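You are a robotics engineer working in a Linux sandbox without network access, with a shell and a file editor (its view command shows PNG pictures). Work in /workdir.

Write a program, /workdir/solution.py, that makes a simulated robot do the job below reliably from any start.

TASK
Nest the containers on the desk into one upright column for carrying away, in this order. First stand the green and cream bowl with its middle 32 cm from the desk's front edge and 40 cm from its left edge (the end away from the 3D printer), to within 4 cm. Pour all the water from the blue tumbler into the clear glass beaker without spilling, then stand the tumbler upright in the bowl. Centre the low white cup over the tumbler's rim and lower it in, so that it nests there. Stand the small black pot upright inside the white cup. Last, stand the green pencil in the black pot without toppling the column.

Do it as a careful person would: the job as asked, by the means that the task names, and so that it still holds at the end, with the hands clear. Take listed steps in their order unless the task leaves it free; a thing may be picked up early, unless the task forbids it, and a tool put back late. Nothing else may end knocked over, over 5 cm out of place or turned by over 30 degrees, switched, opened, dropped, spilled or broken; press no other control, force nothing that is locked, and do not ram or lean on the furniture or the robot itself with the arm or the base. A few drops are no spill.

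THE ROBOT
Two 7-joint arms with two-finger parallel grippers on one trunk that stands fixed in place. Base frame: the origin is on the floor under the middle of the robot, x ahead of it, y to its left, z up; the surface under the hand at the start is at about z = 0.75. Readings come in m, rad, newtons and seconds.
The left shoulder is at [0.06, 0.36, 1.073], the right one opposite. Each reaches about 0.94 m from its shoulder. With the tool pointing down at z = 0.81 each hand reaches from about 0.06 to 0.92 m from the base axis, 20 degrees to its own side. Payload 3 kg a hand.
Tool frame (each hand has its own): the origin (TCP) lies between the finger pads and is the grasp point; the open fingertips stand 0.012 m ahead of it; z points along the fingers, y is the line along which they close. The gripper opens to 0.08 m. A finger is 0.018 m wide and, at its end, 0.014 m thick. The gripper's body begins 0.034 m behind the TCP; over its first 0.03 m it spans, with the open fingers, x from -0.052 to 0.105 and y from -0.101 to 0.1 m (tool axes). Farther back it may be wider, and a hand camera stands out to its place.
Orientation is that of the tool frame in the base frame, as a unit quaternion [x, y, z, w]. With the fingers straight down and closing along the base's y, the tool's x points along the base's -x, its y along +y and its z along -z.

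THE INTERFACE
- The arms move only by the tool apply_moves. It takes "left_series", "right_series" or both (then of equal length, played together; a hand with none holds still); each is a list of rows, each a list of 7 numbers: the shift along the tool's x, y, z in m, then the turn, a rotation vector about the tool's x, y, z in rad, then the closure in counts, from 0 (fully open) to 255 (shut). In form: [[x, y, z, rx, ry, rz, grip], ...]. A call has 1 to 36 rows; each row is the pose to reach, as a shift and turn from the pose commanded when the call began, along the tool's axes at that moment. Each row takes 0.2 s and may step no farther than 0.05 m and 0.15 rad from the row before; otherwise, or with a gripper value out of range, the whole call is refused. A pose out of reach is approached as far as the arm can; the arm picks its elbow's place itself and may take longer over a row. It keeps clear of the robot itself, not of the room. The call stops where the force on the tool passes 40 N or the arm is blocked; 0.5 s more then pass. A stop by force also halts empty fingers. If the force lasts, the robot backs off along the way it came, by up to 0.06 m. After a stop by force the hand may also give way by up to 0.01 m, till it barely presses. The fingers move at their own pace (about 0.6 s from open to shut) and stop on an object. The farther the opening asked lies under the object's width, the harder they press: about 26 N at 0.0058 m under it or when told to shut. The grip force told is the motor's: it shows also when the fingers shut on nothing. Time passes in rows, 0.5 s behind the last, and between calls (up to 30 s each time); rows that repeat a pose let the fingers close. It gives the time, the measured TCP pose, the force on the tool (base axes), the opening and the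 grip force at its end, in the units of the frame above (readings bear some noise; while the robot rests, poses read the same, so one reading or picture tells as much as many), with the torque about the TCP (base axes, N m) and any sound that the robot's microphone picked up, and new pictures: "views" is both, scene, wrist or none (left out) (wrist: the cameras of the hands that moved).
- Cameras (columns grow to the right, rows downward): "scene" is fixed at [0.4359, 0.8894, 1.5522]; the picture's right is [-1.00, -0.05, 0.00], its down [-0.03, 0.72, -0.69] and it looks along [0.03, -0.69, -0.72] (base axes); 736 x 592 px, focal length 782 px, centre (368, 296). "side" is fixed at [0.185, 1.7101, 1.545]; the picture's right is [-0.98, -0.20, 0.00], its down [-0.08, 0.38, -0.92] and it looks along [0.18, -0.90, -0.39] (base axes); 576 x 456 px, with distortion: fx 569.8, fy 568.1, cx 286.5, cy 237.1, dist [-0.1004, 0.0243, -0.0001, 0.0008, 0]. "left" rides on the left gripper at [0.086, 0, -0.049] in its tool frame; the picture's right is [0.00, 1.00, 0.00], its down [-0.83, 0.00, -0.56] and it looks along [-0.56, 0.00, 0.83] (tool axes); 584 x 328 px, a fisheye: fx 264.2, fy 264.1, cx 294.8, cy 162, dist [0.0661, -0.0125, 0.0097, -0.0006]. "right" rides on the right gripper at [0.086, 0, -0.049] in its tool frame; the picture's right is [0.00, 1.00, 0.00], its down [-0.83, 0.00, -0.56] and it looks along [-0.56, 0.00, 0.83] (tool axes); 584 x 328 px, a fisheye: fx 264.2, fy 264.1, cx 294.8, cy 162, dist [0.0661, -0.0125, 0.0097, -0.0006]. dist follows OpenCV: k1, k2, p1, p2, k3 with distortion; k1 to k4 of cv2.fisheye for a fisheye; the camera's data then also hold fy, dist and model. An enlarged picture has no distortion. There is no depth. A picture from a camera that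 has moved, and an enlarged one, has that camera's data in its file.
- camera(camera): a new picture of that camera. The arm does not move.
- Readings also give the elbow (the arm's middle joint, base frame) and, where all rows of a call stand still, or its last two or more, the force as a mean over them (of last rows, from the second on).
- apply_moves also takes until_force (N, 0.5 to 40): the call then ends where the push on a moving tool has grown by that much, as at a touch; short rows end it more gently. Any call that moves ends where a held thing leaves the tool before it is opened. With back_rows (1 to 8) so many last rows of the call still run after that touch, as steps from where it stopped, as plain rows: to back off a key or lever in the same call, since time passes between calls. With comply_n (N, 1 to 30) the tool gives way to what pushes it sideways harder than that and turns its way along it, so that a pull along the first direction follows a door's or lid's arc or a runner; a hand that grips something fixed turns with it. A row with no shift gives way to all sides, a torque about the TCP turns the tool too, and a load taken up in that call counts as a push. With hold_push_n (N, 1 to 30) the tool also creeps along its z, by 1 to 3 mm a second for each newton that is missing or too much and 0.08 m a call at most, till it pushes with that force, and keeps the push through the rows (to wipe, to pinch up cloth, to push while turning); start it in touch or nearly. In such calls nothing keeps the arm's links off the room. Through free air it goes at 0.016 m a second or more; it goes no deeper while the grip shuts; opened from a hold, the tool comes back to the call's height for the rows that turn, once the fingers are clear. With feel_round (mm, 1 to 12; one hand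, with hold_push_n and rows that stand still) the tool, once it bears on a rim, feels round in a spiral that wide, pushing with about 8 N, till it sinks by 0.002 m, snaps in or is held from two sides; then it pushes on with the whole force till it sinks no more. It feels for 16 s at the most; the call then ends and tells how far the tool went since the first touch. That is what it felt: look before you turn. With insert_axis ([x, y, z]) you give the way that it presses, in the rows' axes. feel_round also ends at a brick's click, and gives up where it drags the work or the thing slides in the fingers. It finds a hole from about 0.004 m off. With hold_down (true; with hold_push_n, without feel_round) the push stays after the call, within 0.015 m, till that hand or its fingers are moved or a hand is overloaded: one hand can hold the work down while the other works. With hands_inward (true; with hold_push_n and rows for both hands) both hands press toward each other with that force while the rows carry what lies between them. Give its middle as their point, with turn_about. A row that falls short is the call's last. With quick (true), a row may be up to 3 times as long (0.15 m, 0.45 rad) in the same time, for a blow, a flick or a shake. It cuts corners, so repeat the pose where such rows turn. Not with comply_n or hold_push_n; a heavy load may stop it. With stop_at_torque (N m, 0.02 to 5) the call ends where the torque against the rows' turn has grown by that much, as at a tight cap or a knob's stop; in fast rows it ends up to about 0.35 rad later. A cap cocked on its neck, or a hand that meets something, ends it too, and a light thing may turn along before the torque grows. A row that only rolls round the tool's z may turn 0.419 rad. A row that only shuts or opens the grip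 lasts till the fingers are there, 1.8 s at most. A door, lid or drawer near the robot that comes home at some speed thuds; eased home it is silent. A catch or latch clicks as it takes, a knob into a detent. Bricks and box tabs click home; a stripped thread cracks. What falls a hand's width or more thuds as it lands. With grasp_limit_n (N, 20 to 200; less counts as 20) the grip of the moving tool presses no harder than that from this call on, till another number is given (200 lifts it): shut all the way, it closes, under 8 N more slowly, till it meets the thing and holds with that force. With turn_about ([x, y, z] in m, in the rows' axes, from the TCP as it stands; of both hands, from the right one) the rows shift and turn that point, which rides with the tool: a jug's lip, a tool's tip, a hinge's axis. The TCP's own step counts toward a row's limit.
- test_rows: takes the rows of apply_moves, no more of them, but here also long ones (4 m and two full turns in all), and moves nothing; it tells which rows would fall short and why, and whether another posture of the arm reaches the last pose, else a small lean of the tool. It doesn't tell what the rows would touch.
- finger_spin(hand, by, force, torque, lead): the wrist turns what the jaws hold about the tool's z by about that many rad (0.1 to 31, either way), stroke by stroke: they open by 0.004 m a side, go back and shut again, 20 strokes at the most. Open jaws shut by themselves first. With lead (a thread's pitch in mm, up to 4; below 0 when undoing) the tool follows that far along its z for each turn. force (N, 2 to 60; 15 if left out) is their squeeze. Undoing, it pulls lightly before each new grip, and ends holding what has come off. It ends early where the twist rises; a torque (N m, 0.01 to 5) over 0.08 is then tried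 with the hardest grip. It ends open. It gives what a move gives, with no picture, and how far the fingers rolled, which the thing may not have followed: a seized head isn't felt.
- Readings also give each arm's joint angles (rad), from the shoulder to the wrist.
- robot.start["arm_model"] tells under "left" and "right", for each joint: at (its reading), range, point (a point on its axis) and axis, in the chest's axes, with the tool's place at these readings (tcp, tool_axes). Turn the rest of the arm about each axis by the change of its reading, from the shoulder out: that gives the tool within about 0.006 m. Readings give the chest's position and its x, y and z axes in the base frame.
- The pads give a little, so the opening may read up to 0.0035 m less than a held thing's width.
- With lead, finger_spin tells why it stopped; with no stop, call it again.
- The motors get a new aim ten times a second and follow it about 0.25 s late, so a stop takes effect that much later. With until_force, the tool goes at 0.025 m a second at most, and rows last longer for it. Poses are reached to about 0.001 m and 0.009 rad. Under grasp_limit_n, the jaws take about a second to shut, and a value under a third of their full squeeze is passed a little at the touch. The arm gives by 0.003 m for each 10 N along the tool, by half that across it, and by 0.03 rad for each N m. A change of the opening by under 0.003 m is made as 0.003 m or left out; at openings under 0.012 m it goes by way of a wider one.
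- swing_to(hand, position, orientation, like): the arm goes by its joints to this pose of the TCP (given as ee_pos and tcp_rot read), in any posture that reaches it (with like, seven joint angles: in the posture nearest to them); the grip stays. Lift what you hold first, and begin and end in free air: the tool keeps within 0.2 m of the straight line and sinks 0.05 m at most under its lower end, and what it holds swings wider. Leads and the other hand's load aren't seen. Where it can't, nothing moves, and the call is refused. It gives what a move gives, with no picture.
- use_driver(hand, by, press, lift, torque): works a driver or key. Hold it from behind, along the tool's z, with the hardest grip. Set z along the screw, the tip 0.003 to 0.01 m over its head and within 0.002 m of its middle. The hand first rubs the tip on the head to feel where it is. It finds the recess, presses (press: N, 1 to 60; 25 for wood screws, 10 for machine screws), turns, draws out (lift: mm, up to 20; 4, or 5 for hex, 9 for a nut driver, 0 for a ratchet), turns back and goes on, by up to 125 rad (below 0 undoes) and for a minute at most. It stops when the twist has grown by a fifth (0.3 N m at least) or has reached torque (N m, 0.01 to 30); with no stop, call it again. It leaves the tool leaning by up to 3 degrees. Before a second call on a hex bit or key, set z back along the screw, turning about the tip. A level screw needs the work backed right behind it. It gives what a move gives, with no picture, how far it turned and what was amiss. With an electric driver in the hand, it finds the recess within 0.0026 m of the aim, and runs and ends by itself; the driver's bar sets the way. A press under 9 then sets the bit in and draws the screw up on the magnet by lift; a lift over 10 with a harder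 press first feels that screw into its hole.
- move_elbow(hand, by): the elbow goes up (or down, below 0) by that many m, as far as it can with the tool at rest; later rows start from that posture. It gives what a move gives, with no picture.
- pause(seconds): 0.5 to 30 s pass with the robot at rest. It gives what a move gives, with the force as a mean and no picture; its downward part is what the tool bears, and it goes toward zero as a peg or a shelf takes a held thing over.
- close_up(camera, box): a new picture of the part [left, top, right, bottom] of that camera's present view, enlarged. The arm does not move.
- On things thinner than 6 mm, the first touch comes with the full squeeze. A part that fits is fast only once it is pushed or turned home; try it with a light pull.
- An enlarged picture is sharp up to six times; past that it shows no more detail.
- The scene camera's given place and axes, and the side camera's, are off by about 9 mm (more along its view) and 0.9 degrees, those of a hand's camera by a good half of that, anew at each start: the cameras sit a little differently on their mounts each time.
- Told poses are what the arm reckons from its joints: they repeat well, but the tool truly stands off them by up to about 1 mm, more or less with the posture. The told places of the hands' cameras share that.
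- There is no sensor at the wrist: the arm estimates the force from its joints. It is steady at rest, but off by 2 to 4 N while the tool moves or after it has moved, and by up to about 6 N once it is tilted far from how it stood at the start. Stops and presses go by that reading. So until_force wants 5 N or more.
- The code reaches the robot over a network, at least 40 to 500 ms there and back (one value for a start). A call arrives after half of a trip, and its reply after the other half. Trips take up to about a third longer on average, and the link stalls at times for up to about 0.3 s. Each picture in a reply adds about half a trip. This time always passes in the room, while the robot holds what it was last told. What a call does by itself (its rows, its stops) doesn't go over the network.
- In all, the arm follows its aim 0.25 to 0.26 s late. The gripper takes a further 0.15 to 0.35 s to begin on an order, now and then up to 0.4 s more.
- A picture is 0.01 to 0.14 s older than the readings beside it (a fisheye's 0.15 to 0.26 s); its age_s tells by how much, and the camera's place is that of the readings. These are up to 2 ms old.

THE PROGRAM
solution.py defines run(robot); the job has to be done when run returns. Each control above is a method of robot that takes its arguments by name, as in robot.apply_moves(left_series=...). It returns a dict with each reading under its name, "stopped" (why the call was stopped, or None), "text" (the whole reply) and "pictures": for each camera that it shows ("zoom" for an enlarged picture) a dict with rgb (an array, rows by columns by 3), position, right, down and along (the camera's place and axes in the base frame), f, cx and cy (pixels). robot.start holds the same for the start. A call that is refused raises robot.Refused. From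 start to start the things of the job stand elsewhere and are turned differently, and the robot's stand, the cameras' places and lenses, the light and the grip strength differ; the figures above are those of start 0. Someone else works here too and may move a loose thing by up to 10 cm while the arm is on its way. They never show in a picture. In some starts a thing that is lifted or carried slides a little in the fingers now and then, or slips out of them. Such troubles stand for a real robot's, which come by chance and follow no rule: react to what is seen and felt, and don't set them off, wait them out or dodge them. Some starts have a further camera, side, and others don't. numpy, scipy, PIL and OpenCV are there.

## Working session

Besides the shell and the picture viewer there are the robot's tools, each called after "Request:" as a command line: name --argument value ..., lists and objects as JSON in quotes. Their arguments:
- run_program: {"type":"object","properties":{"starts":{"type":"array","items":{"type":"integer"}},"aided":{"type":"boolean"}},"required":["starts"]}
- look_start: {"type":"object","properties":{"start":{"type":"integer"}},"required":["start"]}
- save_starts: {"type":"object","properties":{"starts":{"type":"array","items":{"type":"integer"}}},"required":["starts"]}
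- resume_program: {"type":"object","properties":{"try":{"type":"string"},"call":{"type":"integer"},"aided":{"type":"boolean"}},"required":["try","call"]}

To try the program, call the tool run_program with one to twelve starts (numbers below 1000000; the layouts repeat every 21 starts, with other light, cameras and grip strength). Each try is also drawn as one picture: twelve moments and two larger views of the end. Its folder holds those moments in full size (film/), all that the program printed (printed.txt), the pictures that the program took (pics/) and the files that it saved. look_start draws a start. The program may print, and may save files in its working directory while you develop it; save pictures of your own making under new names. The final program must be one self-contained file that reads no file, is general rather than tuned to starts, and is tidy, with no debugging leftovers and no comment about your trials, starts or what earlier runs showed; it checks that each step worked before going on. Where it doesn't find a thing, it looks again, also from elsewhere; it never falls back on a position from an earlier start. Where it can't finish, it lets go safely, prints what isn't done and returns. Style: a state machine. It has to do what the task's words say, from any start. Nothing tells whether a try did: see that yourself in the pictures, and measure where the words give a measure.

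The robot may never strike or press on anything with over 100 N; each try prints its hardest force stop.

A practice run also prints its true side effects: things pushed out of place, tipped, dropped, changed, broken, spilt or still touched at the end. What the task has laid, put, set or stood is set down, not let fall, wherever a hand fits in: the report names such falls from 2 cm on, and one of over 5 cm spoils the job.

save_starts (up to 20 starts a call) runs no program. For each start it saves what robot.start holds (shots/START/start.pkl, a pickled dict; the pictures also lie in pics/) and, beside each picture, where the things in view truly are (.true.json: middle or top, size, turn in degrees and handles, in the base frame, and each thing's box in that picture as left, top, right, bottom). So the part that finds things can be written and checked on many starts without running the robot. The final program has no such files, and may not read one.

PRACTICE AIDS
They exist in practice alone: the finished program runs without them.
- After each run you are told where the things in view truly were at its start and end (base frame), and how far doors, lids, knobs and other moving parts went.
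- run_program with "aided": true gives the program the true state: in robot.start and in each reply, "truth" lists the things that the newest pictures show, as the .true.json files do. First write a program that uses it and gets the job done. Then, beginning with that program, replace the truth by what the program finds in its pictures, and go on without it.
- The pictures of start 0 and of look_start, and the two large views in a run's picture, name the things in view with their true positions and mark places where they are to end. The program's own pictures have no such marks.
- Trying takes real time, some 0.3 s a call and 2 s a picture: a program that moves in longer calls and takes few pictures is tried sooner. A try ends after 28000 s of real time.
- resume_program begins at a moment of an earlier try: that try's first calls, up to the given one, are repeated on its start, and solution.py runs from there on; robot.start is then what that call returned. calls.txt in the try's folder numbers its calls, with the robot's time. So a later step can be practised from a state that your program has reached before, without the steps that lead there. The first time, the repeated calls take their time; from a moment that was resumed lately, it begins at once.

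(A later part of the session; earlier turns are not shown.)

```bash
cd /workdir && cat src/a_base.py
```

```text
"""Nest the containers on the desk into one column: bowl, tumbler, cup, pot, pencil.

Both hand cameras survey the desk and are calibrated on what they see.  A state machine then
works through the job.  Each step looks at its thing again from close by, plans a clear way,
checks the grip and checks the result.

A tool pose is [x, y, z, yaw, pitch, roll] in the base frame.  With all angles zero the fingers
point down and the camera is on the robot's side.  Yaw is about the vertical and is not wrapped,
so that it tells how far the wrist is wound.  Pitch tips the fingers away from the camera's side.
"""
from dataclasses import dataclass, replace
from enum import Enum, auto

import cv2
import numpy as np
from scipy import ndimage
from scipy.spatial.transform import Rotation

UP = np.array([0.0, 0.0, 1.0])
DESK_Z = 0.75
BOWL_SPOT = (0.32, -0.40)


class Setback(Exception):
    """A step did not work out; the state machine recovers and tries again."""


# --------------------------------------------------------------------------------------------
# Geometry

def unit(v):
    v = np.asarray(v, float)
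    return v / np.maximum(np.linalg.norm(v, axis=-1, keepdims=True), 1e-12)


def dot(a, b):
    return np.sum(a * b, axis=-1)


def heading(angle):
    return np.stack([np.cos(angle), np.sin(angle), np.zeros_like(angle, float)], -1)


def turn(axis, angle):
    """Rotation matrices about one unit axis, for any array of angles."""
    k = np.cross(np.eye(3), axis)
    angle = np.asarray(angle, float)[..., None, None]
    return np.eye(3) + np.sin(angle) * k + (1 - np.cos(angle)) * (k @ k)


def frame(pose):
    """The tool's axes (columns) at one or many poses."""
    pose = np.asarray(pose, float)
    x, y, z = np.eye(3)
    return turn(z, pose[..., 3]) @ turn(y, np.pi - pose[..., 4]) @ turn(x, pose[..., 5])


def tilt_of(up):
    """The pitch and roll at which the direction `up`, given in tool axes, is vertical."""
    return np.arcsin(np.clip(-up[0], -1, 1)), np.arctan2(-up[1], -up[2])


def pose_from(position, axes, near_yaw):
    pitch, roll = tilt_of(axes[2])
    rest = axes @ frame([0, 0, 0, 0, pitch, roll]).T
    yaw = np.arctan2(rest[1, 0], rest[0, 0])
    return np.array([*position, near_yaw + (yaw - near_yaw + np.pi) % (2 * np.pi) - np.pi, pitch, roll])


def shifted(pose, shift):
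    """The pose(s) moved by a shift in base axes."""
    shift = np.asarray(shift, float)
    return pose + np.concatenate([shift, np.zeros_like(shift)], -1)


def raised(pose, height):
    return shifted(pose, np.multiply.outer(height, UP))


def carried(pose, spheres):
    """Spheres [x, y, z, radius] given in tool axes, as they lie at the pose(s)."""
    centres = pose[..., None, :3] + spheres[:, :3] @ np.swapaxes(frame(pose), -1, -2)
    return np.concatenate([centres, np.broadcast_to(spheres[:, 3:], centres.shape[:-1] + (1,))], -1)


def side_axes(axis):
    """Two unit vectors square to the axis and to each other."""
    first = unit(np.cross(axis, [0.48, 0.6, 0.64]))
    return first, np.cross(axis, first)


# --------------------------------------------------------------------------------------------
# The things and the room

@dataclass(frozen=True)
class Shape:
    """A thing as a blunt cone.  `tone` weighs red, green and blue so that it stands out."""
    name: str
    height: float
    foot_radius: float
    rim_radius: float
    tone: tuple
    floor: float = 0.0


BOWL = Shape("bowl", 0.066, 0.058, 0.078, (1, 0, 0), floor=0.004)
TUMBLER = Shape("tumbler", 0.095, 0.031, 0.036, (-1, 0.5, 0.5), floor=0.049)
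BEAKER = Shape("beaker", 0.095, 0.036, 0.0365, (0.33, 0.34, 0.33))
CUP = Shape("cup", 0.045, 0.027, 0.033, (1, 0, 0), floor=0.004)
POT = Shape("pot", 0.058, 0.018, 0.018, (-0.33, -0.34, -0.33), floor=0.004)
PENCIL = Shape("pencil", 0.127, 0.0036, 0.0036, (-1, 1, 0))
BOTTLE = Shape("spray bottle", 0.114, 0.0155, 0.0155, (0, 0, 1))
COLUMN = (BOWL, TUMBLER, CUP, POT, PENCIL)


@dataclass(frozen=True, eq=False)
class Thing:
    """A shape at a place: `foot` is the middle of its bottom, `axis` points to its top."""
    shape: Shape
    foot: np.ndarray
    axis: np.ndarray

    @property
    def top(self):
        return self.foot + self.shape.height * self.axis

    @property
    def middle(self):
        return (self.foot + self.top) / 2

    @property
    def upright(self):
        return self.axis[2] > 0.97

    def moved(self, shift, rotation=np.eye(3), about=np.zeros(3)):
        return Thing(self.shape, about + rotation @ (self.foot - about) + shift, rotation @ self.axis)

    def reversed(self):
        return Thing(self.shape, self.top, -self.axis)

    def in_tool(self, pose):
        axes = frame(pose)
        return self.moved(-axes.T @ pose[:3], axes.T)

    def in_base(self, pose):
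        return self.moved(pose[:3], frame(pose))

    def distance_to(self, other):
        """How far the end that moved most is from where it is on `other`."""
        return max(np.linalg.norm(self.foot - other.foot), np.linalg.norm(self.top - other.top))

    def spheres(self):
        """Points on the thing's surface, as spheres of no size."""
        a, b = side_axes(self.axis)
        angle = np.linspace(0, 2 * np.pi, 16 if self.shape is BOWL else 10, endpoint=False)[:, None]
        ring = np.cos(angle) * a + np.sin(angle) * b
        points = [self.foot[None]]
        for part in np.linspace(0, 1, 4):
            radius = self.shape.foot_radius + part * (self.shape.rim_radius - self.shape.foot_radius)
            points.append(self.foot + part * self.shape.height * self.axis + radius * ring)
        return np.pad(np.concatenate(points), ((0, 0), (0, 1)))


# Space to keep out of, as (x range, y range, z range) from the desk's front left corner.
KEEP_OUT = np.array([
    [(0.10, 0.48), (-1.25, -0.765), (0.0, 0.085)],    # printer base and bed
    [(0.19, 0.47), (-1.25, -0.752), (0.0, 0.24)],     # print head, motor and leads
    [(0.23, 0.38), (-1.25, -0.752), (0.0, 0.70)],     # printer frame and spool
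    [(0.51, 0.62), (-0.80, -0.655), (0.0, 0.07)],     # power supply
    [(0.465, 0.62), (-0.245, -0.155), (0.0, 0.02)],   # small parts along the wall
    [(0.49, 0.62), (-0.11, -0.05), (0.0, 0.25)],      # printed tower
    [(0.60, 0.90), (-1.50, 1.00), (0.0, 1.50)],       # wall
    [(0.50, 0.62), (-1.25, 0.00), (0.45, 1.00)],      # bins on the wall
    [(0.13, 0.62), (0.10, 0.60), (0.0, 0.24)],        # carton on the next desk
])
DESK_SIZE = np.array([0.60, 0.76])


class Room:
    """Where things are.  Every obstacle is an upright prism with a rounded-rectangle plan."""

    def __init__(self):
        self.corner = None
        self.desk_axes = np.eye(3)
        self.things = {}
        self.stacked = []

    def on_desk(self, x, y):
        """The base-frame point that lies x behind the front edge and -y from the left edge."""
        return self.corner + np.multiply.outer(x, self.desk_axes[:, 0]) + np.multiply.outer(y, self.desk_axes[:, 1])

    def within_desk(self, points, margin=0.0):
        local = (points - self.corner) @ self.desk_axes
        return ((local[..., 0] > margin) & (local[..., 0] < DESK_SIZE[0] - margin)
                & (local[..., 1] < -margin) & (local[..., 1] > margin - DESK_SIZE[1]))

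    def prisms(self, skip):
        """Rows of [x, y, cos, sin, half length, half width, corner radius, bottom, top]."""
        rows = []
        for (x0, x1), (y0, y1), (z0, z1) in KEEP_OUT:
            centre = self.on_desk((x0 + x1) / 2, (y0 + y1) / 2)
            rows.append([*centre[:2], *self.desk_axes[:2, 0], (x1 - x0) / 2, (y1 - y0) / 2, 0,
                         DESK_Z + z0, DESK_Z + z1])
        for shape, thing in self.things.items():
            if shape not in skip:
                level = np.hypot(*thing.axis[:2])
                along = thing.axis[:2] / level if level > 1e-6 else (1, 0)
                top = max(thing.foot[2], thing.top[2]) + level * shape.rim_radius
                rows.append([*thing.middle[:2], *along, level * shape.height / 2, 0, shape.rim_radius, DESK_Z, top])
        return np.array(rows)

    def plan_distance(self, spheres, skip):
        prisms = self.prisms(skip)
        x, y, cos, sin, length, width, radius = prisms[:, :7].T
        dx, dy = spheres[..., 0:1] - x, spheres[..., 1:2] - y
        along = np.maximum(np.abs(dx * cos + dy * sin) - length, 0)
        across = np.maximum(np.abs(dy * cos - dx * sin) - width, 0)
        return np.maximum(np.hypot(along, across) - radius, 0), prisms[:, 7], prisms[:, 8]

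    def gap(self, spheres, skip=()):
        """The least distance from each set of spheres to any obstacle (not the desk top)."""
        level, bottom, top = self.plan_distance(spheres, skip)
        z = spheres[..., 2:3]
        upright = np.maximum(np.maximum(z - top, bottom - z), 0)
        return (np.hypot(level, upright).min(-1) - spheres[..., 3]).min(-1)

    def lift_needed(self, spheres, margin, skip=()):
        """How far each set of spheres has to rise to pass over everything by the margin."""
        level, bottom, top = self.plan_distance(spheres, skip)
        reach = (spheres[..., 3] + margin[..., None])[..., None]
        over = top + np.sqrt(np.maximum(reach ** 2 - level ** 2, 0)) - spheres[..., 2:3]
        return np.where((level < reach) & (bottom <= DESK_Z), over, -np.inf).max((-1, -2))


def height_over_desk(spheres):
    return (spheres[..., 2] - spheres[..., 3]).min(-1) - DESK_Z


# --------------------------------------------------------------------------------------------
# The arms

FULL_OPENING = 0.08
FINGER_TIP = 0.012
FINGER_HALF_WIDTH = 0.009

HAND = np.array(
    [(x, y, -0.044, 0.0105) for x in (-0.011, 0.011) for y in np.linspace(-0.091, 0.091, 11)]
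    + [(0, y, z, 0.028) for z in (-0.068, -0.095) for y in np.linspace(-0.078, 0.078, 7)]
    + [(-0.037, 0, z, 0.022) for z in (-0.06, -0.074)]
    + [(0.094, 0, -0.066, 0.021), (0.068, 0, -0.08, 0.012), (0.046, 0, -0.09, 0.012)]
    + [(-0.018, y, -0.132, 0.036) for y in (-0.06, 0.06)]
    + [(0, 0, z, 0.049) for z in (-0.135, -0.16, -0.19, -0.22, -0.25)])


def fingers(opening):
    half = opening / 2
    one = np.array([(-0.003, half + 0.007, 0.005, 0.008), (0.003, half + 0.007, 0.005, 0.008),
                    (0, half + 0.009, -0.008, 0.011), (0, half + 0.017, -0.023, 0.012)])
    return np.concatenate([one, one * [1, -1, 1, 1]])


class Link:
    """Passes calls to the robot and keeps its newest readings."""

    def __init__(self, robot):
        self.robot = robot
        self.readings = dict(robot.start)

    def call(self, name, **arguments):
        try:
            reply = getattr(self.robot, name)(**arguments)
        except self.robot.Refused as refusal:
            raise Setback(f"the robot refused {name}: {refusal}") from refusal
        self.readings.update(reply)
        return reply


@dataclass(frozen=True)
class Pace:
    """The longest step and turn of one row, and over how many rows the speed builds up."""
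    step: float
    angle: float
    ramp: int


FREE = Pace(0.038, 0.125, 2)
CARRY = Pace(0.022, 0.09, 2)
BRIMFUL = Pace(0.016, 0.06, 3)
CREEP = Pace(0.008, 0.04, 1)
POURING = Pace(0.004, 0.028, 2)


class Arm:
    """One arm: its kinematics, its moves and what it holds (a Thing in tool axes)."""

    MOST_ROWS = 36
    EASY_POSTURE = np.array([0.3, 0.1, 0.0, 2.0, 0.0, 1.25, 0.3])

    def __init__(self, link, side):
        self.link, self.side = link, side
        self.outward = 1 if side == "left" else -1
        model = link.readings["arm_model"][side]
        chest = np.array(link.readings["chest position"])
        self.zero = np.array(model["at"])
        self.low, self.high = np.array(model["range"]).T
        self.points = np.array(model["point"]) + chest
        self.axes = unit(model["axis"])
        self.tcp = np.array(model["tcp"]) + chest
        self.tool_axes = np.array(model["tool_axes"]).T
        self.rest = np.array([0.24, 0.62 * self.outward, 1.17, 0.5 * self.outward, 0, 0])
        self.yaw = 0.0
        self.closure = 0
        self.held = None

    def read(self, name):
        return np.array(self.link.readings[f"{self.side}_{name}"], float)

    @property
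    def pose(self):
        return pose_from(self.read("ee_pos"), Rotation.from_quat(self.read("tcp_rot")).as_matrix(), self.yaw)

    @property
    def width(self):
        return float(self.read("width"))

    def forward(self, joints):
        """The tool's place and axes, and every joint's point and axis, for many postures."""
        rotation, offset = np.broadcast_to(np.eye(3), (len(joints), 3, 3)), 0.0
        points, axes = [], []
        for point, axis, angle in zip(self.points, self.axes, (joints - self.zero).T):
            points.append(rotation @ point + offset)
            axes.append(rotation @ axis)
            rotation = rotation @ turn(axis, angle)
            offset = points[-1] - rotation @ point
        return rotation @ self.tcp + offset, rotation @ self.tool_axes, np.stack(points, 1), np.stack(axes, 1)

    def step_toward(self, joints, position, axes):
        """One damped least-squares step, with the elbow drawn upward and off the joint limits."""
        tcp, tool, points, joint_axes = self.forward(joints)
        twist = np.cross(tool, axes, axis=1).sum(2) / 2
        error = np.concatenate([position - tcp, 0.3 * twist], 1)
        jacobian = np.swapaxes(np.concatenate([np.cross(joint_axes, tcp[:, None] - points), 0.3 * joint_axes], 2), 1, 2)
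        wish = 0.5 * (np.clip(self.low + 0.4 - joints, 0, None) - np.clip(joints - self.high + 0.4, 0, None))
        wish[:, 2] -= 0.05 * joints[:, 2]
        rest = error - (jacobian @ wish[..., None])[..., 0]
        square = jacobian @ np.swapaxes(jacobian, 1, 2) + 2e-4 * np.eye(6)
        change = wish + (np.swapaxes(jacobian, 1, 2) @ np.linalg.solve(square, rest[..., None]))[..., 0]
        change /= np.maximum(1, np.abs(change).max(1, keepdims=True) / 0.5)
        return np.clip(joints + change, self.low, self.high), np.linalg.norm(error, axis=1)

    def trace(self, paths, joints):
        """Follow many paths from the given joints.  Gives the joints and the room that is left
        at each pose: the least angle to a joint limit or a stretched elbow, 0 if out of reach."""
        joints = np.broadcast_to(joints, (len(paths), 7))
        postures, slack = [], []
        for poses, axes in zip(np.swapaxes(paths, 0, 1), np.swapaxes(frame(paths), 0, 1)):
            for _ in range(3):
                joints, miss = self.step_toward(joints, poses[:, :3], axes)
            room = np.minimum(np.minimum(joints - self.low, self.high - joints).min(1), joints[:, 3] - 0.6)
            postures.append(joints)
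            slack.append(np.where(miss < 0.006, np.maximum(room, 0), 0))
        return np.stack(postures, 1), np.stack(slack, 1)

    def trace_afresh(self, paths):
        """As `trace`, with each path reached from an easy posture."""
        tcp, tool, _, _ = self.forward(self.EASY_POSTURE[None])
        lead = np.linspace(np.broadcast_to(pose_from(tcp[0], tool[0], 0.0), paths[:, 0].shape), paths[:, 0], 8, axis=1)
        postures, slack = self.trace(np.concatenate([lead[:, 1:], paths], 1), self.EASY_POSTURE)
        return postures[:, 7:], slack[:, 7:]

    def links(self, joints):
        """Spheres around the wrist joint, the forearm and the elbow."""
        _, _, points, axes = self.forward(joints.reshape(-1, 7))
        wrist, elbow = points[:, 5], points[:, 3]
        centres = [wrist + offset * axes[:, 5] for offset in (-0.055, 0, 0.055)]
        centres += [wrist + part * (elbow - wrist) for part in (0.25, 0.5, 0.75, 1)]
        radii = np.broadcast_to([[0.058], [0.058], [0.058], [0.085], [0.075], [0.075], [0.09]], (len(wrist), 7, 1))
        return np.concatenate([np.stack(centres, 1), radii], 2).reshape(joints.shape[:-1] + (7, 4))

    def rows(self, poses):
        """The poses as rows for the robot: shifts and turns from where the tool is."""
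        here = self.pose
        axes = frame(here)
        turns = Rotation.from_matrix(axes.T @ frame(poses)).as_rotvec()
        for before, now in zip(turns, turns[1:]):
            other = now - 2 * np.pi * unit(now)
            if np.linalg.norm(other - before) < np.linalg.norm(now - before):
                now[:] = other
        return [[*shift, *rotation, self.closure]
                for shift, rotation in zip(((poses[:, :3] - here[:3]) @ axes).tolist(), turns.tolist())]

    def play(self, poses, **options):
        """One call of apply_moves.  Gives the reason why it stopped early, or None."""
        reply = self.link.call("apply_moves", **{f"{self.side}_series": self.rows(poses)}, **options)
        self.yaw = poses[np.argmin(np.linalg.norm(poses[:, :3] - self.read("ee_pos"), axis=1)), 3] \
            if reply["stopped"] else poses[-1, 3]
        return reply["stopped"]

    def glide(self, waypoints, pace, **options):
        """Go smoothly through the waypoints.  Gives the reason for an early stop, or None."""
        path = np.vstack([self.pose, waypoints])
        steps = np.diff(path, axis=0)
        effort = np.maximum(np.linalg.norm(steps[:, :3], axis=1) / pace.step,
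                            np.linalg.norm(steps[:, 3:], axis=1) / pace.angle)
        along = np.concatenate([[0], np.cumsum(effort + 1e-9)])
        legs = int(np.ceil(along[-1] / (self.MOST_ROWS - pace.ramp - 2)))
        index = np.arange(int(np.ceil(along[-1] / legs)) + pace.ramp)
        speed = np.minimum(np.minimum(index + 1, index[::-1] + 1) / (pace.ramp + 1), 1)
        progress = np.append(np.cumsum(speed) / speed.sum(), 1)
        for leg in range(legs):
            marks = (leg + progress) * along[-1] / legs
            stop = self.play(np.stack([np.interp(marks, along, column) for column in path.T], 1), **options)
            if stop:
                return stop
        return None

    def go(self, waypoints, pace, **options):
        """As `glide`, where any stop or shortfall is a setback."""
        stop = self.glide(waypoints, pace, **options)
        if stop:
            raise Setback(f"the {self.side} arm stopped: {stop}")
        miss = self.pose - np.atleast_2d(waypoints)[-1]
        if np.linalg.norm(miss[:3]) > 0.008 or np.linalg.norm(miss[3:]) > 0.06:
            raise Setback(f"the {self.side} arm fell short of its pose")

    def aim_opening(self, opening):
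        """Set the opening that the fingers take during the next move."""
        self.closure = int(round(255 * np.clip(1 - opening / FULL_OPENING, 0, 1)))

    def set_opening(self, opening):
        self.aim_opening(opening)
        self.play(np.tile(self.pose, (3, 1)))
```

```bash
cd /workdir && cat src/c_plan.py
```

```text
# --------------------------------------------------------------------------------------------
# Planning

YAWS = np.radians(np.arange(-255, 256, 15.0))
CARRY_HEIGHT = 0.02
HOVER = 0.10
POUR_TILT = np.radians(108)
TURN_COST = 0.25


def pose_grid(*columns):
    """Every combination of the given values, one array for each column."""
    return [grid.ravel() for grid in np.meshgrid(*columns, indexing="ij")]


def poses_at(positions, yaw, pitch, roll=0.0):
    return np.column_stack([positions, *np.broadcast_arrays(yaw, pitch, roll)])


def tip_depth(pitch):
    """How far the lowest corner of the fingers lies under the tool's origin."""
    return FINGER_TIP * np.cos(pitch) + FINGER_HALF_WIDTH * np.abs(np.sin(pitch))


def grips(thing):
    """The tool poses from which a thing can be taken, and the opening to come with."""
    shape = thing.shape
    opening = min(2 * shape.rim_radius + 0.026, FULL_OPENING)
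    if not thing.upright:
        return lying_grips(thing), opening
    if shape is BOWL:
        yaw, side = pose_grid(YAWS, [-1, 1])
        wall = thing.top + (shape.rim_radius - 0.004) * heading(yaw + side * np.pi / 2) - 0.015 * UP
        return poses_at(wall, yaw, 0.0, side * np.radians(12)), 0.04
    if shape is TUMBLER:
        yaw, pitch = pose_grid(YAWS, np.radians([30]))
        return poses_at(thing.top - 0.0145 * UP - 0.001 * heading(yaw), yaw, pitch), opening
    yaw, pitch = pose_grid(YAWS, np.radians([-20, -10, 0, 10, 20]))
    depth = 0.0135 - tip_depth(pitch)
    return poses_at(thing.top - np.outer(depth, UP) - 0.004 * np.sin(pitch)[:, None] * heading(yaw), yaw, pitch), opening


def lying_grips(thing):
    """Grips that lean toward the end that is to be on top, so that the hand can stand it up."""
    poses = []
    for lying in (thing, thing.reversed()) if thing.shape is PENCIL else (thing,):
        from_top = [0.035, 0.05] if thing.shape is PENCIL else [0.3 * thing.shape.height]
        half_turns, lean, back = pose_grid(np.arange(-2, 3), np.radians([15, 25, 35, 45]), from_top)
        toward_foot = np.arctan2(-lying.axis[1], -lying.axis[0])
        pads = lying.top - np.outer(back, lying.axis) - 0.005 * np.outer(np.sin(lean), heading(toward_foot))
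        pads[:, 2] = np.maximum(pads[:, 2] + 0.003, DESK_Z + 0.0007 + tip_depth(lean))
        poses.append(poses_at(pads, toward_foot + np.pi * half_turns, np.where(half_turns % 2, -lean, lean)))
    poses = np.concatenate(poses)
    return poses[np.abs(poses[:, 3]) <= YAWS[-1]]


def as_held(thing, pose):
    """The thing in tool axes.  Of a pencil, the end toward the hand counts as the top."""
    held = thing.in_tool(pose)
    return held.reversed() if thing.shape is PENCIL and held.axis[2] > 0 else held


def standing_poses(held, foot, yaws):
    """The tool poses at which a held thing stands upright with its foot at a point."""
    poses = poses_at(np.zeros((len(yaws), 3)), yaws, *tilt_of(held.axis))
    return shifted(poses, foot - frame(poses) @ held.foot)


def pouring_paths(held, beaker, yaws):
    """For each direction, the poses that tip the held tumbler with its lip over the beaker."""
    tilts = np.linspace(0, POUR_TILT, 19)
    stages = np.radians([0, 30, 45, 60, 90])
    short_of_middle = np.interp(tilts, stages, [0.054, 0.021, 0.014, 0.012, 0.012])
    over_rim = np.interp(tilts, stages, [CARRY_HEIGHT + 0.003, 0.040, 0.034, 0.027, 0.021])
    pitch, roll = tilt_of(held.axis)
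    lip = held.top + TUMBLER.rim_radius * frame([0, 0, 0, 0, pitch, roll])[0]
    yaw, tilt = pose_grid(yaws, tilts)
    poses = poses_at(np.zeros((len(yaw), 3)), yaw, pitch - tilt, roll).reshape(len(yaws), -1, 6)
    lips = beaker.top + np.outer(over_rim, UP) - short_of_middle[:, None] * heading(yaws)[:, None]
    return shifted(poses, lips - frame(poses) @ lip)


def strain(gap, slack):
    """The cost of passing obstacles by `gap` metres and joint limits by `slack` radians."""
    cost = 0.02 / np.clip(gap, 1e-3, 0.05) + 0.3 / np.clip(slack, 1e-3, 0.8)
    return np.where((gap > 0.003) & (slack > 0.06), cost, np.inf)


class Planner:
    """Chooses grips, placings and ways that keep the arm in reach and clear of the room."""

    def __init__(self, room):
        self.room = room

    def path_costs(self, arm, paths, gap):
        """The cost of each path, given the gap that the hand has along it."""
        costs = np.full(len(paths), np.inf)
        clear = gap > 0.003
        if clear.any():
            postures, slack = arm.trace_afresh(paths[clear])
            link_gap = self.room.gap(arm.links(postures)).min(1)
            costs[clear] = strain(np.minimum(gap[clear], link_gap), slack.min(1))
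        return costs

    def grip_costs(self, arm, thing):
        poses, opening = grips(thing)
        paths = raised(poses[:, None], np.array([0, 0.03, 0.06, HOVER]))
        around = self.room.stacked if thing.shape in self.room.stacked else [thing.shape]
        hand = carried(paths, HAND)
        gap = np.minimum(self.room.gap(hand, [thing.shape]), self.room.gap(carried(paths, fingers(opening)), around))
        gap = np.minimum(gap, height_over_desk(hand)).min(1)
        return poses, self.path_costs(arm, paths, gap) + (0.5 * np.abs(poses[:, 4]) if thing.upright else 0)

    def standing_costs(self, arm, held, foot):
        """For each yaw, the cost of lowering the held thing onto `foot` and leaving it."""
        paths = raised(standing_poses(held, foot, YAWS)[:, None], np.array([0, 0.04, 0.085]))
        skip = [held.shape]
        tips = fingers(min(2 * held.shape.rim_radius + 0.02, FULL_OPENING))
        gap = np.minimum(self.room.gap(carried(paths, HAND), skip),
                         self.room.gap(carried(paths, tips), skip + self.room.stacked))
        return self.path_costs(arm, paths, np.minimum(gap, height_over_desk(carried(paths, HAND))).min(1))

    def pouring_costs(self, arm, held):
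        """For each yaw, the cost of pouring in that direction."""
        paths = pouring_paths(held, self.room.things[BEAKER], YAWS)[:, ::2]
        hand = carried(paths, np.concatenate([HAND, fingers(2 * TUMBLER.rim_radius)]))
        tumbler = carried(paths, held.spheres())
        gap = np.minimum(self.room.gap(hand, [TUMBLER]), self.room.gap(tumbler, [TUMBLER, BEAKER])).min(1)
        over_desk = self.room.within_desk(tumbler[:, 0, 0, :3], TUMBLER.foot_radius)
        return self.path_costs(arm, paths, gap) + np.where(over_desk, 0, 1.5)

    def best_grip(self, arms, thing, stages):
        """The arm and pose for taking a thing, such that all later stages can be done too.
        A stage is a function of the arm and the held thing that gives a cost for each yaw."""
        best, choice = np.inf, None
        turning = TURN_COST * np.abs(YAWS[:, None] - YAWS)
        for arm in arms:
            poses, costs = self.grip_costs(arm, thing)
            outlook = {}
            for index in np.argsort(costs):
                pose = poses[index]
                cost = costs[index] + 0.4 * TURN_COST * abs(pose[3] - arm.pose[3])
                if cost + 0.75 * len(stages) >= best:
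                    continue
                held = as_held(thing, pose)
                key = (*np.round(held.foot, 2), *np.round(held.axis, 1))
                if key not in outlook:
                    outlook[key] = np.zeros(len(YAWS))
                    for stage in reversed(stages):
                        outlook[key] = stage(arm, held) + (outlook[key] + turning).min(1)
                cost += (outlook[key] + TURN_COST * np.abs(YAWS - pose[3])).min()
                if cost < best:
                    best, choice = cost, (arm, pose)
        if choice is None:
            raise Setback(f"no arm has a clear grip on the {thing.shape.name}")
        return choice

    @staticmethod
    def best_yaws(arm, costs, purpose):
        """The yaws that can be used, the easiest first."""
        total = costs + TURN_COST * np.abs(YAWS - arm.pose[3])
        order = [index for index in np.argsort(total) if np.isfinite(total[index])]
        if not order:
            raise Setback(f"the {arm.side} arm has no clear way to {purpose}")
        return YAWS[order]

    @staticmethod
    def tracks(start, goal):
        """Level tracks from start to goal: the straight one and others that bow to the side."""
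        part = np.linspace(0, 1, 41)
        line = np.linspace(start, goal, len(part))
        along = unit((goal - start) * [1, 1, 0, 0, 0, 0] + [1e-6, 0, 0, 0, 0, 0])[:3]
        bows = [np.zeros_like(part)]
        for peak in (0.15, 0.5, 0.85):
            bump = np.interp(part, [0, max(peak - 0.15, 0.12), min(peak + 0.15, 0.88), 1], [0, 1, 1, 0])
            bows += [width * side * bump for width in (0.03, 0.06, 0.10, 0.16) for side in (-1, 1)]
        return shifted(line, np.multiply.outer(bows, np.cross(UP, along)))

    def way(self, arm, goal):
        """Waypoints to a goal, or None.  A held thing stays low and goes round what it can."""
        start, held = arm.pose, arm.held
        spheres = np.concatenate([HAND, fingers(max(arm.width, FULL_OPENING * (1 - arm.closure / 255)))]
                                 + ([held.spheres()] if held else []))
        skip = [held.shape] if held else []
        paths = self.tracks(start, goal)
        steps = np.diff(paths, axis=1)
        strides = np.linalg.norm(steps[..., :2], axis=2) + 0.08 * np.linalg.norm(steps[..., 3:], axis=2)
        gone = np.pad(np.cumsum(strides, 1), ((0, 0), (1, 0)))
        left = gone[:, -1:] - gone
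        widest = 0.02 if held else 0.04
        first, last = np.clip(self.room.gap(carried(np.array([start, goal]), spheres), skip) - 0.001, 0.002, widest)
        margin = np.minimum(np.minimum(first + 0.2 * gone, last + 0.2 * left), widest)

        body = carried(paths, spheres)
        lowest = paths[..., 2] - height_over_desk(body) + CARRY_HEIGHT if held else paths[..., 2]
        need = np.maximum(lowest, paths[..., 2] + self.room.lift_needed(body, margin, skip))
        need[:, 0], need[:, -1] = np.maximum(need[:, 0], start[2]), np.maximum(need[:, -1], goal[2])
        need = ndimage.maximum_filter1d(need, 3, axis=1)
        paths[..., 2] = (need[:, None, :] - 1.5 * np.abs(gone[:, :, None] - gone[:, None, :])).max(2)

        climb = paths[..., 2] - lowest
        costs = gone[:, -1] + np.abs(np.diff(paths[..., 2])).sum(1)
        if held:
            off_desk = ~self.room.within_desk(paths[..., :3] + frame(paths) @ held.middle, 0.02)
            costs += ((20 * climb + 10 * off_desk)[:, 1:] * strides).sum(1)
        paths = np.concatenate([np.linspace(np.broadcast_to(start, paths[:, 0].shape), paths[:, 0], 3, axis=1)[:, 1:],
                                paths[:, 1:], np.broadcast_to(goal, paths[:, :1].shape)], 1)
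        postures, slack = arm.trace(paths, arm.read("joint angles"))
        gap = np.minimum(self.room.gap(carried(paths, spheres), skip), self.room.gap(arm.links(postures)))
        usable = (gap[:, 2:-1] > 0.001).all(1) & (slack[:, 2:] > 0.02).all(1)
        return paths[np.argmin(np.where(usable, costs, np.inf))] if usable.any() else None
```

```bash
cd /workdir && cat src/d_job.py
```

```text
# --------------------------------------------------------------------------------------------
# The job

class State(Enum):
    SURVEY = auto()
    MAKE_ROOM = auto()
    PLACE_BOWL = auto()
    POUR = auto()
    STAND_TUMBLER = auto()
    NEST_CUP = auto()
    STAND_POT = auto()
    STAND_PENCIL = auto()
    INSPECT = auto()
    RECOVER = auto()
    DONE = auto()
    GIVE_UP = auto()


STACKING = {TUMBLER: State.STAND_TUMBLER, CUP: State.NEST_CUP, POT: State.STAND_POT, PENCIL: State.STAND_PENCIL}
MOST_SETBACKS = 14
TOUCH = 7.0

# Views of the desk for the left hand; the right hand takes their mirror images.
SURVEY_POSES = np.array([(0.50, 0.22, 1.10, 0, -15), (0.56, 0.22, 1.07, -90, -10), (0.62, 0.16, 1.08, -175, -15)], float)


class Job:
    def __init__(self, robot):
        self.link = Link(robot)
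        self.arms = [Arm(self.link, "left"), Arm(self.link, "right")]
        self.room = Room()
        self.eyes = Eyes(self.link, self.room)
        self.planner = Planner(self.room)
        self.poured = False
        self.setbacks = 0

    def run(self):
        steps = {
            State.SURVEY: self.survey,
            State.MAKE_ROOM: self.make_room,
            State.PLACE_BOWL: self.place_bowl,
            State.POUR: self.pour,
            State.STAND_TUMBLER: lambda: self.stack(TUMBLER),
            State.NEST_CUP: lambda: self.stack(CUP),
            State.STAND_POT: lambda: self.stack(POT),
            State.STAND_PENCIL: lambda: self.stack(PENCIL),
            State.INSPECT: self.inspect,
            State.RECOVER: self.recover,
        }
        state = State.SURVEY
        while state in steps:
            print(f"{self.link.readings['clock']:6.1f} s  {state.name}")
            try:
                state = steps[state]()
            except Setback as setback:
                print(f"          setback: {setback}")
                self.setbacks += 1
                state = State.RECOVER if self.setbacks <= MOST_SETBACKS else State.GIVE_UP
        if state is State.GIVE_UP:
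            self.give_up()

    def next_state(self):
        """The first step of the job that is not done yet."""
        if BOWL not in self.room.stacked:
            return State.PLACE_BOWL
        if not self.poured:
            return State.POUR
        return next((state for shape, state in STACKING.items() if shape not in self.room.stacked), State.INSPECT)

    # ---- states

    def survey(self):
        views = []
        for arm in self.arms:
            for x, y, z, yaw, pitch in SURVEY_POSES:
                arm.aim_opening(FULL_OPENING)
                self.clear_for(arm)
                y = y if arm.side == "left" else 0.17 - y
                arm.go(np.array([x, y, z, np.radians(yaw) * arm.outward, np.radians(pitch), 0]), FREE)
                views.append(self.eyes.look(arm))
        self.eyes.survey(views)
        return self.next_state()

    def make_room(self):
        """Set aside whatever stands on the bowl's place."""
        for shape in self.in_the_way(self.bowl_place()):
            foot = self.free_place(shape)
            arm = self.take(shape, lambda arm, held: self.planner.standing_costs(arm, held, foot))
            self.put(arm, lambda: foot)
        return State.PLACE_BOWL

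    def place_bowl(self):
        foot = self.bowl_place()
        if self.in_the_way(foot):
            return State.MAKE_ROOM
        arm = self.take(BOWL, lambda arm, held: self.planner.standing_costs(arm, held, foot))
        self.put(arm, self.bowl_place)
        if not self.bowl_is_placed():
            raise Setback("the bowl is not at its place")
        self.room.stacked = [BOWL]
        return self.next_state()

    def pour(self):
        arm = self.take(TUMBLER, self.planner.pouring_costs,
                        lambda arm, held: self.planner.standing_costs(arm, held, self.seat(TUMBLER)))
        for _ in range(4):
            beaker, held = self.room.things[BEAKER], arm.held
            yaws = self.planner.best_yaws(arm, self.planner.pouring_costs(arm, held), "pour")
            yaw = self.travel(arm, pouring_paths(held, beaker, yaws)[:, 0], BRIMFUL)[3]
            self.check_grip(arm)
            self.eyes.look_for_beaker(arm)
            if self.room.things[BEAKER].distance_to(beaker) < 0.006 and arm.held.distance_to(held) < 0.004:
                break
        else:
            raise Setback("the tumbler does not come to rest beside the beaker")
        path = pouring_paths(arm.held, self.room.things[BEAKER], np.array([yaw]))[0]
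        arm.go(path, POURING)
        self.link.call("pause", seconds=3.0)
        arm.go(path[::-1], BRIMFUL)
        self.poured = True
        self.check_grip(arm)
        return self.next_state()

    def stack(self, shape):
        """Put the next thing into the column."""
        arm = next((arm for arm in self.arms if arm.held), None)
        if arm is None:
            arm = self.take(shape, lambda arm, held: self.planner.standing_costs(arm, held, self.seat(shape)))
        self.put(arm, lambda: self.seat(shape), into=self.room.stacked[-1])
        return self.next_state()

    def inspect(self):
        for arm in self.arms:
            self.park(arm)
        return State.DONE

    def recover(self):
        for arm in self.arms:
            self.let_go(arm)
        for arm in self.arms:
            if np.linalg.norm(arm.pose[:3] - arm.rest[:3]) > 0.02:
                self.eyes.refresh(self.eyes.look(arm))
        return self.next_state()

    def give_up(self):
        for arm in self.arms:
            self.let_go(arm)
            self.park(arm)

    # ---- places

    def bowl_place(self):
        """The place asked for, or up to 15 mm beside it where that leaves more room."""
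        x, y = pose_grid(*[np.linspace(-0.015, 0.015, 7)] * 2)
        feet = self.room.on_desk(BOWL_SPOT[0] + x, BOWL_SPOT[1] + y)
        probe = np.concatenate([feet, np.zeros((len(feet), 1))], 1)[:, None]
        room = np.minimum(self.room.gap(probe, [BOWL]) - BOWL.rim_radius, 0.025)
        off = np.hypot(x, y)
        if room[off <= 0.015].max() < 0.014:
            return self.room.on_desk(*BOWL_SPOT)
        return feet[np.argmax(np.where(off <= 0.015, room - 0.3 * off, -1))]

    def bowl_is_placed(self):
        return np.linalg.norm(self.room.things[BOWL].foot - self.room.on_desk(*BOWL_SPOT)) < 0.03

    def in_the_way(self, foot):
        """The things of the column that a bowl standing at `foot` would come too near."""
        probe = np.array([[*foot, BOWL.rim_radius]])
        return [shape for shape in COLUMN[1:]
                if self.room.gap(probe, [other for other in self.room.things if other is not shape]) < 0.013]

    def free_place(self, shape):
        """A bare spot on the desk, near the thing and well clear of all else and of the bowl's place."""
        feet = self.room.on_desk(*pose_grid(np.arange(0.09, 0.40, 0.015), np.arange(-0.62, -0.1, 0.015)))
        probe = np.concatenate([feet, np.zeros((len(feet), 1))], 1)[:, None]
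        from_bowl = np.linalg.norm(feet - self.room.on_desk(*BOWL_SPOT), axis=1) - BOWL.rim_radius
        room = np.minimum(self.room.gap(probe, [shape]), from_bowl) - shape.rim_radius
        merit = np.minimum(room, 0.06) - 0.15 * np.linalg.norm(feet - self.room.things[shape].foot, axis=1)
        usable = (room > 0.025) & self.eyes.is_bare(feet, shape.foot_radius)
        if not usable.any():
            raise Setback(f"there is no free place for the {shape.name}")
        return feet[np.argmax(np.where(usable, merit, -1))]

    def seat(self, shape):
        """Where the foot of a thing comes to rest in the column."""
        under = self.room.things[COLUMN[COLUMN.index(shape) - 1]]
        return under.foot + under.shape.floor * under.axis

    # ---- moves

    def park(self, arm):
        if np.linalg.norm(arm.pose[:3] - arm.rest[:3]) < 0.02:
            return
        if self.room.corner is not None and arm.pose[2] < 1.04:
            self.travel(arm, [[0.42, 0.06 + 0.22 * arm.outward, 1.08, 0, 0, 0]], FREE)
        arm.go(np.array([[0.38, 0.06 + 0.30 * arm.outward, 1.12, 0, 0, 0], arm.rest]), FREE)

    def clear_for(self, arm):
        for other in self.arms:
            if other is not arm:
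                self.park(other)

    def travel(self, arm, goals, pace):
        """Go to the first of the goals that has a clear way, and give it."""
        for goal in np.array(goals, float)[:8]:
            way = self.planner.way(arm, goal)
            if way is not None:
                arm.go(way, pace)
                return goal
        raise Setback(f"the {arm.side} arm has no clear way")

    def approach(self, shape, stages):
        """Bring an open hand to just over a thing, looking on the way.  Gives the arm and the grip."""
        for _ in range(5):
            planned = dict(self.room.things)
            arm, pose = self.planner.best_grip(self.arms, planned[shape], stages)
            self.clear_for(arm)
            arm.aim_opening(grips(planned[shape])[1])
            self.travel(arm, [raised(pose, HOVER)], FREE)
            for height in (0.045, None):
                self.eyes.refresh(self.eyes.look(arm), shape)
                if any(self.room.things[other].distance_to(thing) > 0.012 for other, thing in planned.items()):
                    arm.go(raised(arm.pose, pose[2] + HOVER - arm.pose[2]), CARRY)
                    break
                poses = grips(self.room.things[shape])[0]
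                pose = poses[np.argmin(np.linalg.norm(poses - pose, axis=1))]
                if height is None:
                    return arm, pose
                arm.go(raised(pose, height), CARRY)
        raise Setback(f"the {shape.name} does not stay where it was seen")

    def take(self, shape, *stages):
        """Grip a thing and lift it just off the desk.  Gives the arm that holds it."""
        arm, pose = self.approach(shape, stages)
        thing = self.room.things[shape]
        arm.go(raised(pose, 0.035), CREEP)
        if arm.glide(pose, CREEP, until_force=TOUCH + 2) and arm.pose[2] > pose[2] + 0.002:
            raise Setback(f"the fingers met something on the way down to the {shape.name}")
        arm.set_opening(0)
        arm.held = as_held(thing, arm.pose)
        if shape is not BOWL:
            arm.held = arm.held.moved(-arm.held.middle * [0, 1, 0])
        self.check_width(arm)
        arm.go(raised(arm.pose, CARRY_HEIGHT), CREEP)
        self.check_grip(arm)
        return arm

    @staticmethod
    def check_width(arm):
        shape = arm.held.shape
        least, most = (0.0012, 0.012) if shape is BOWL else (1.6 * shape.rim_radius - 0.002, 2 * shape.rim_radius + 0.005)
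        if not least < arm.width < most:
            raise Setback(f"the {shape.name} is not between the fingers")

    def check_grip(self, arm):
        """See how the held thing lies in the fingers now.  Gives the picture."""
        self.check_width(arm)
        view = self.eyes.look(arm)
        before, arm.held = arm.held, self.eyes.held_thing(view, arm)
        if arm.held.distance_to(before) > 0.007:
            raise Setback(f"the {before.shape.name} slid in the fingers")
        return view

    def put(self, arm, foot, into=None):
        """Stand the held thing with its foot at the point that the function `foot` gives."""
        shape = arm.held.shape
        pace = BRIMFUL if shape is TUMBLER and not self.poured else CARRY
        for _ in range(4):
            planned = foot()
            over = max(self.room.things[other].top[2] for other in self.room.stacked) - planned[2] if into else 0.0
            yaws = self.planner.best_yaws(arm, self.planner.standing_costs(arm, arm.held, planned), f"stand the {shape.name}")
            yaw = self.travel(arm, raised(standing_poses(arm.held, planned, yaws), over + CARRY_HEIGHT), pace)[3]
            self.eyes.refresh(self.check_grip(arm))
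            if np.linalg.norm(foot() - planned) < 0.008:
                break
        else:
            raise Setback(f"the place for the {shape.name} does not stay where it was seen")
        seated = standing_poses(arm.held, foot(), np.array([yaw]))[0]
        arm.go(raised(seated, over + 0.008), CREEP)
        lowest = raised(seated, -0.004)
        if into in (TUMBLER, CUP):
            lowest[2] = max(lowest[2], self.room.things[TUMBLER].top[2] + 0.001 + tip_depth(seated[4]))
        arm.glide(lowest, CREEP, until_force=TOUCH)
        if arm.pose[2] > max(lowest[2], seated[2]) + 0.005:
            arm.go(raised(seated, over + CARRY_HEIGHT), CREEP)
            raise Setback(f"the {shape.name} met something on the way down")
        self.check_width(arm)
        self.release(arm)
        self.room.things[shape] = Thing(shape, foot(), UP)
        if into:
            self.room.stacked.append(shape)
        self.eyes.refresh(self.eyes.look(arm), shape)

    def release(self, arm):
        """Open the fingers and draw the hand back."""
        shape = arm.held.shape
        arm.set_opening(0.04 if shape is BOWL else arm.width + 0.018)
        arm.held = None
        pose = arm.pose
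        if shape is PENCIL:
            pose = shifted(pose, -0.05 * frame(pose)[:, 2])
            arm.go(np.array([pose, raised(pose, 0.03)]), CREEP)
        else:
            arm.go(np.array([raised(pose, 0.03)]), CREEP)
            arm.go(raised(pose, 0.085), CARRY)

    def let_go(self, arm):
        """Set down whatever the hand still holds, open it and lift it clear."""
        if arm.held is not None:
            try:
                self.check_width(arm)
            except Setback:
                arm.held = None
        if arm.held is not None:
            thing = arm.held.in_base(arm.pose)
            drop = height_over_desk(thing.spheres())
            arm.glide(raised(arm.pose, -drop - 0.004), CREEP, until_force=TOUCH)
            self.room.things[thing.shape] = arm.held.in_base(arm.pose)
            self.release(arm)
        elif arm.pose[2] < 0.92:
            arm.go(raised(arm.pose, 0.08), CARRY)


def run(robot):
    Job(robot).run()
```

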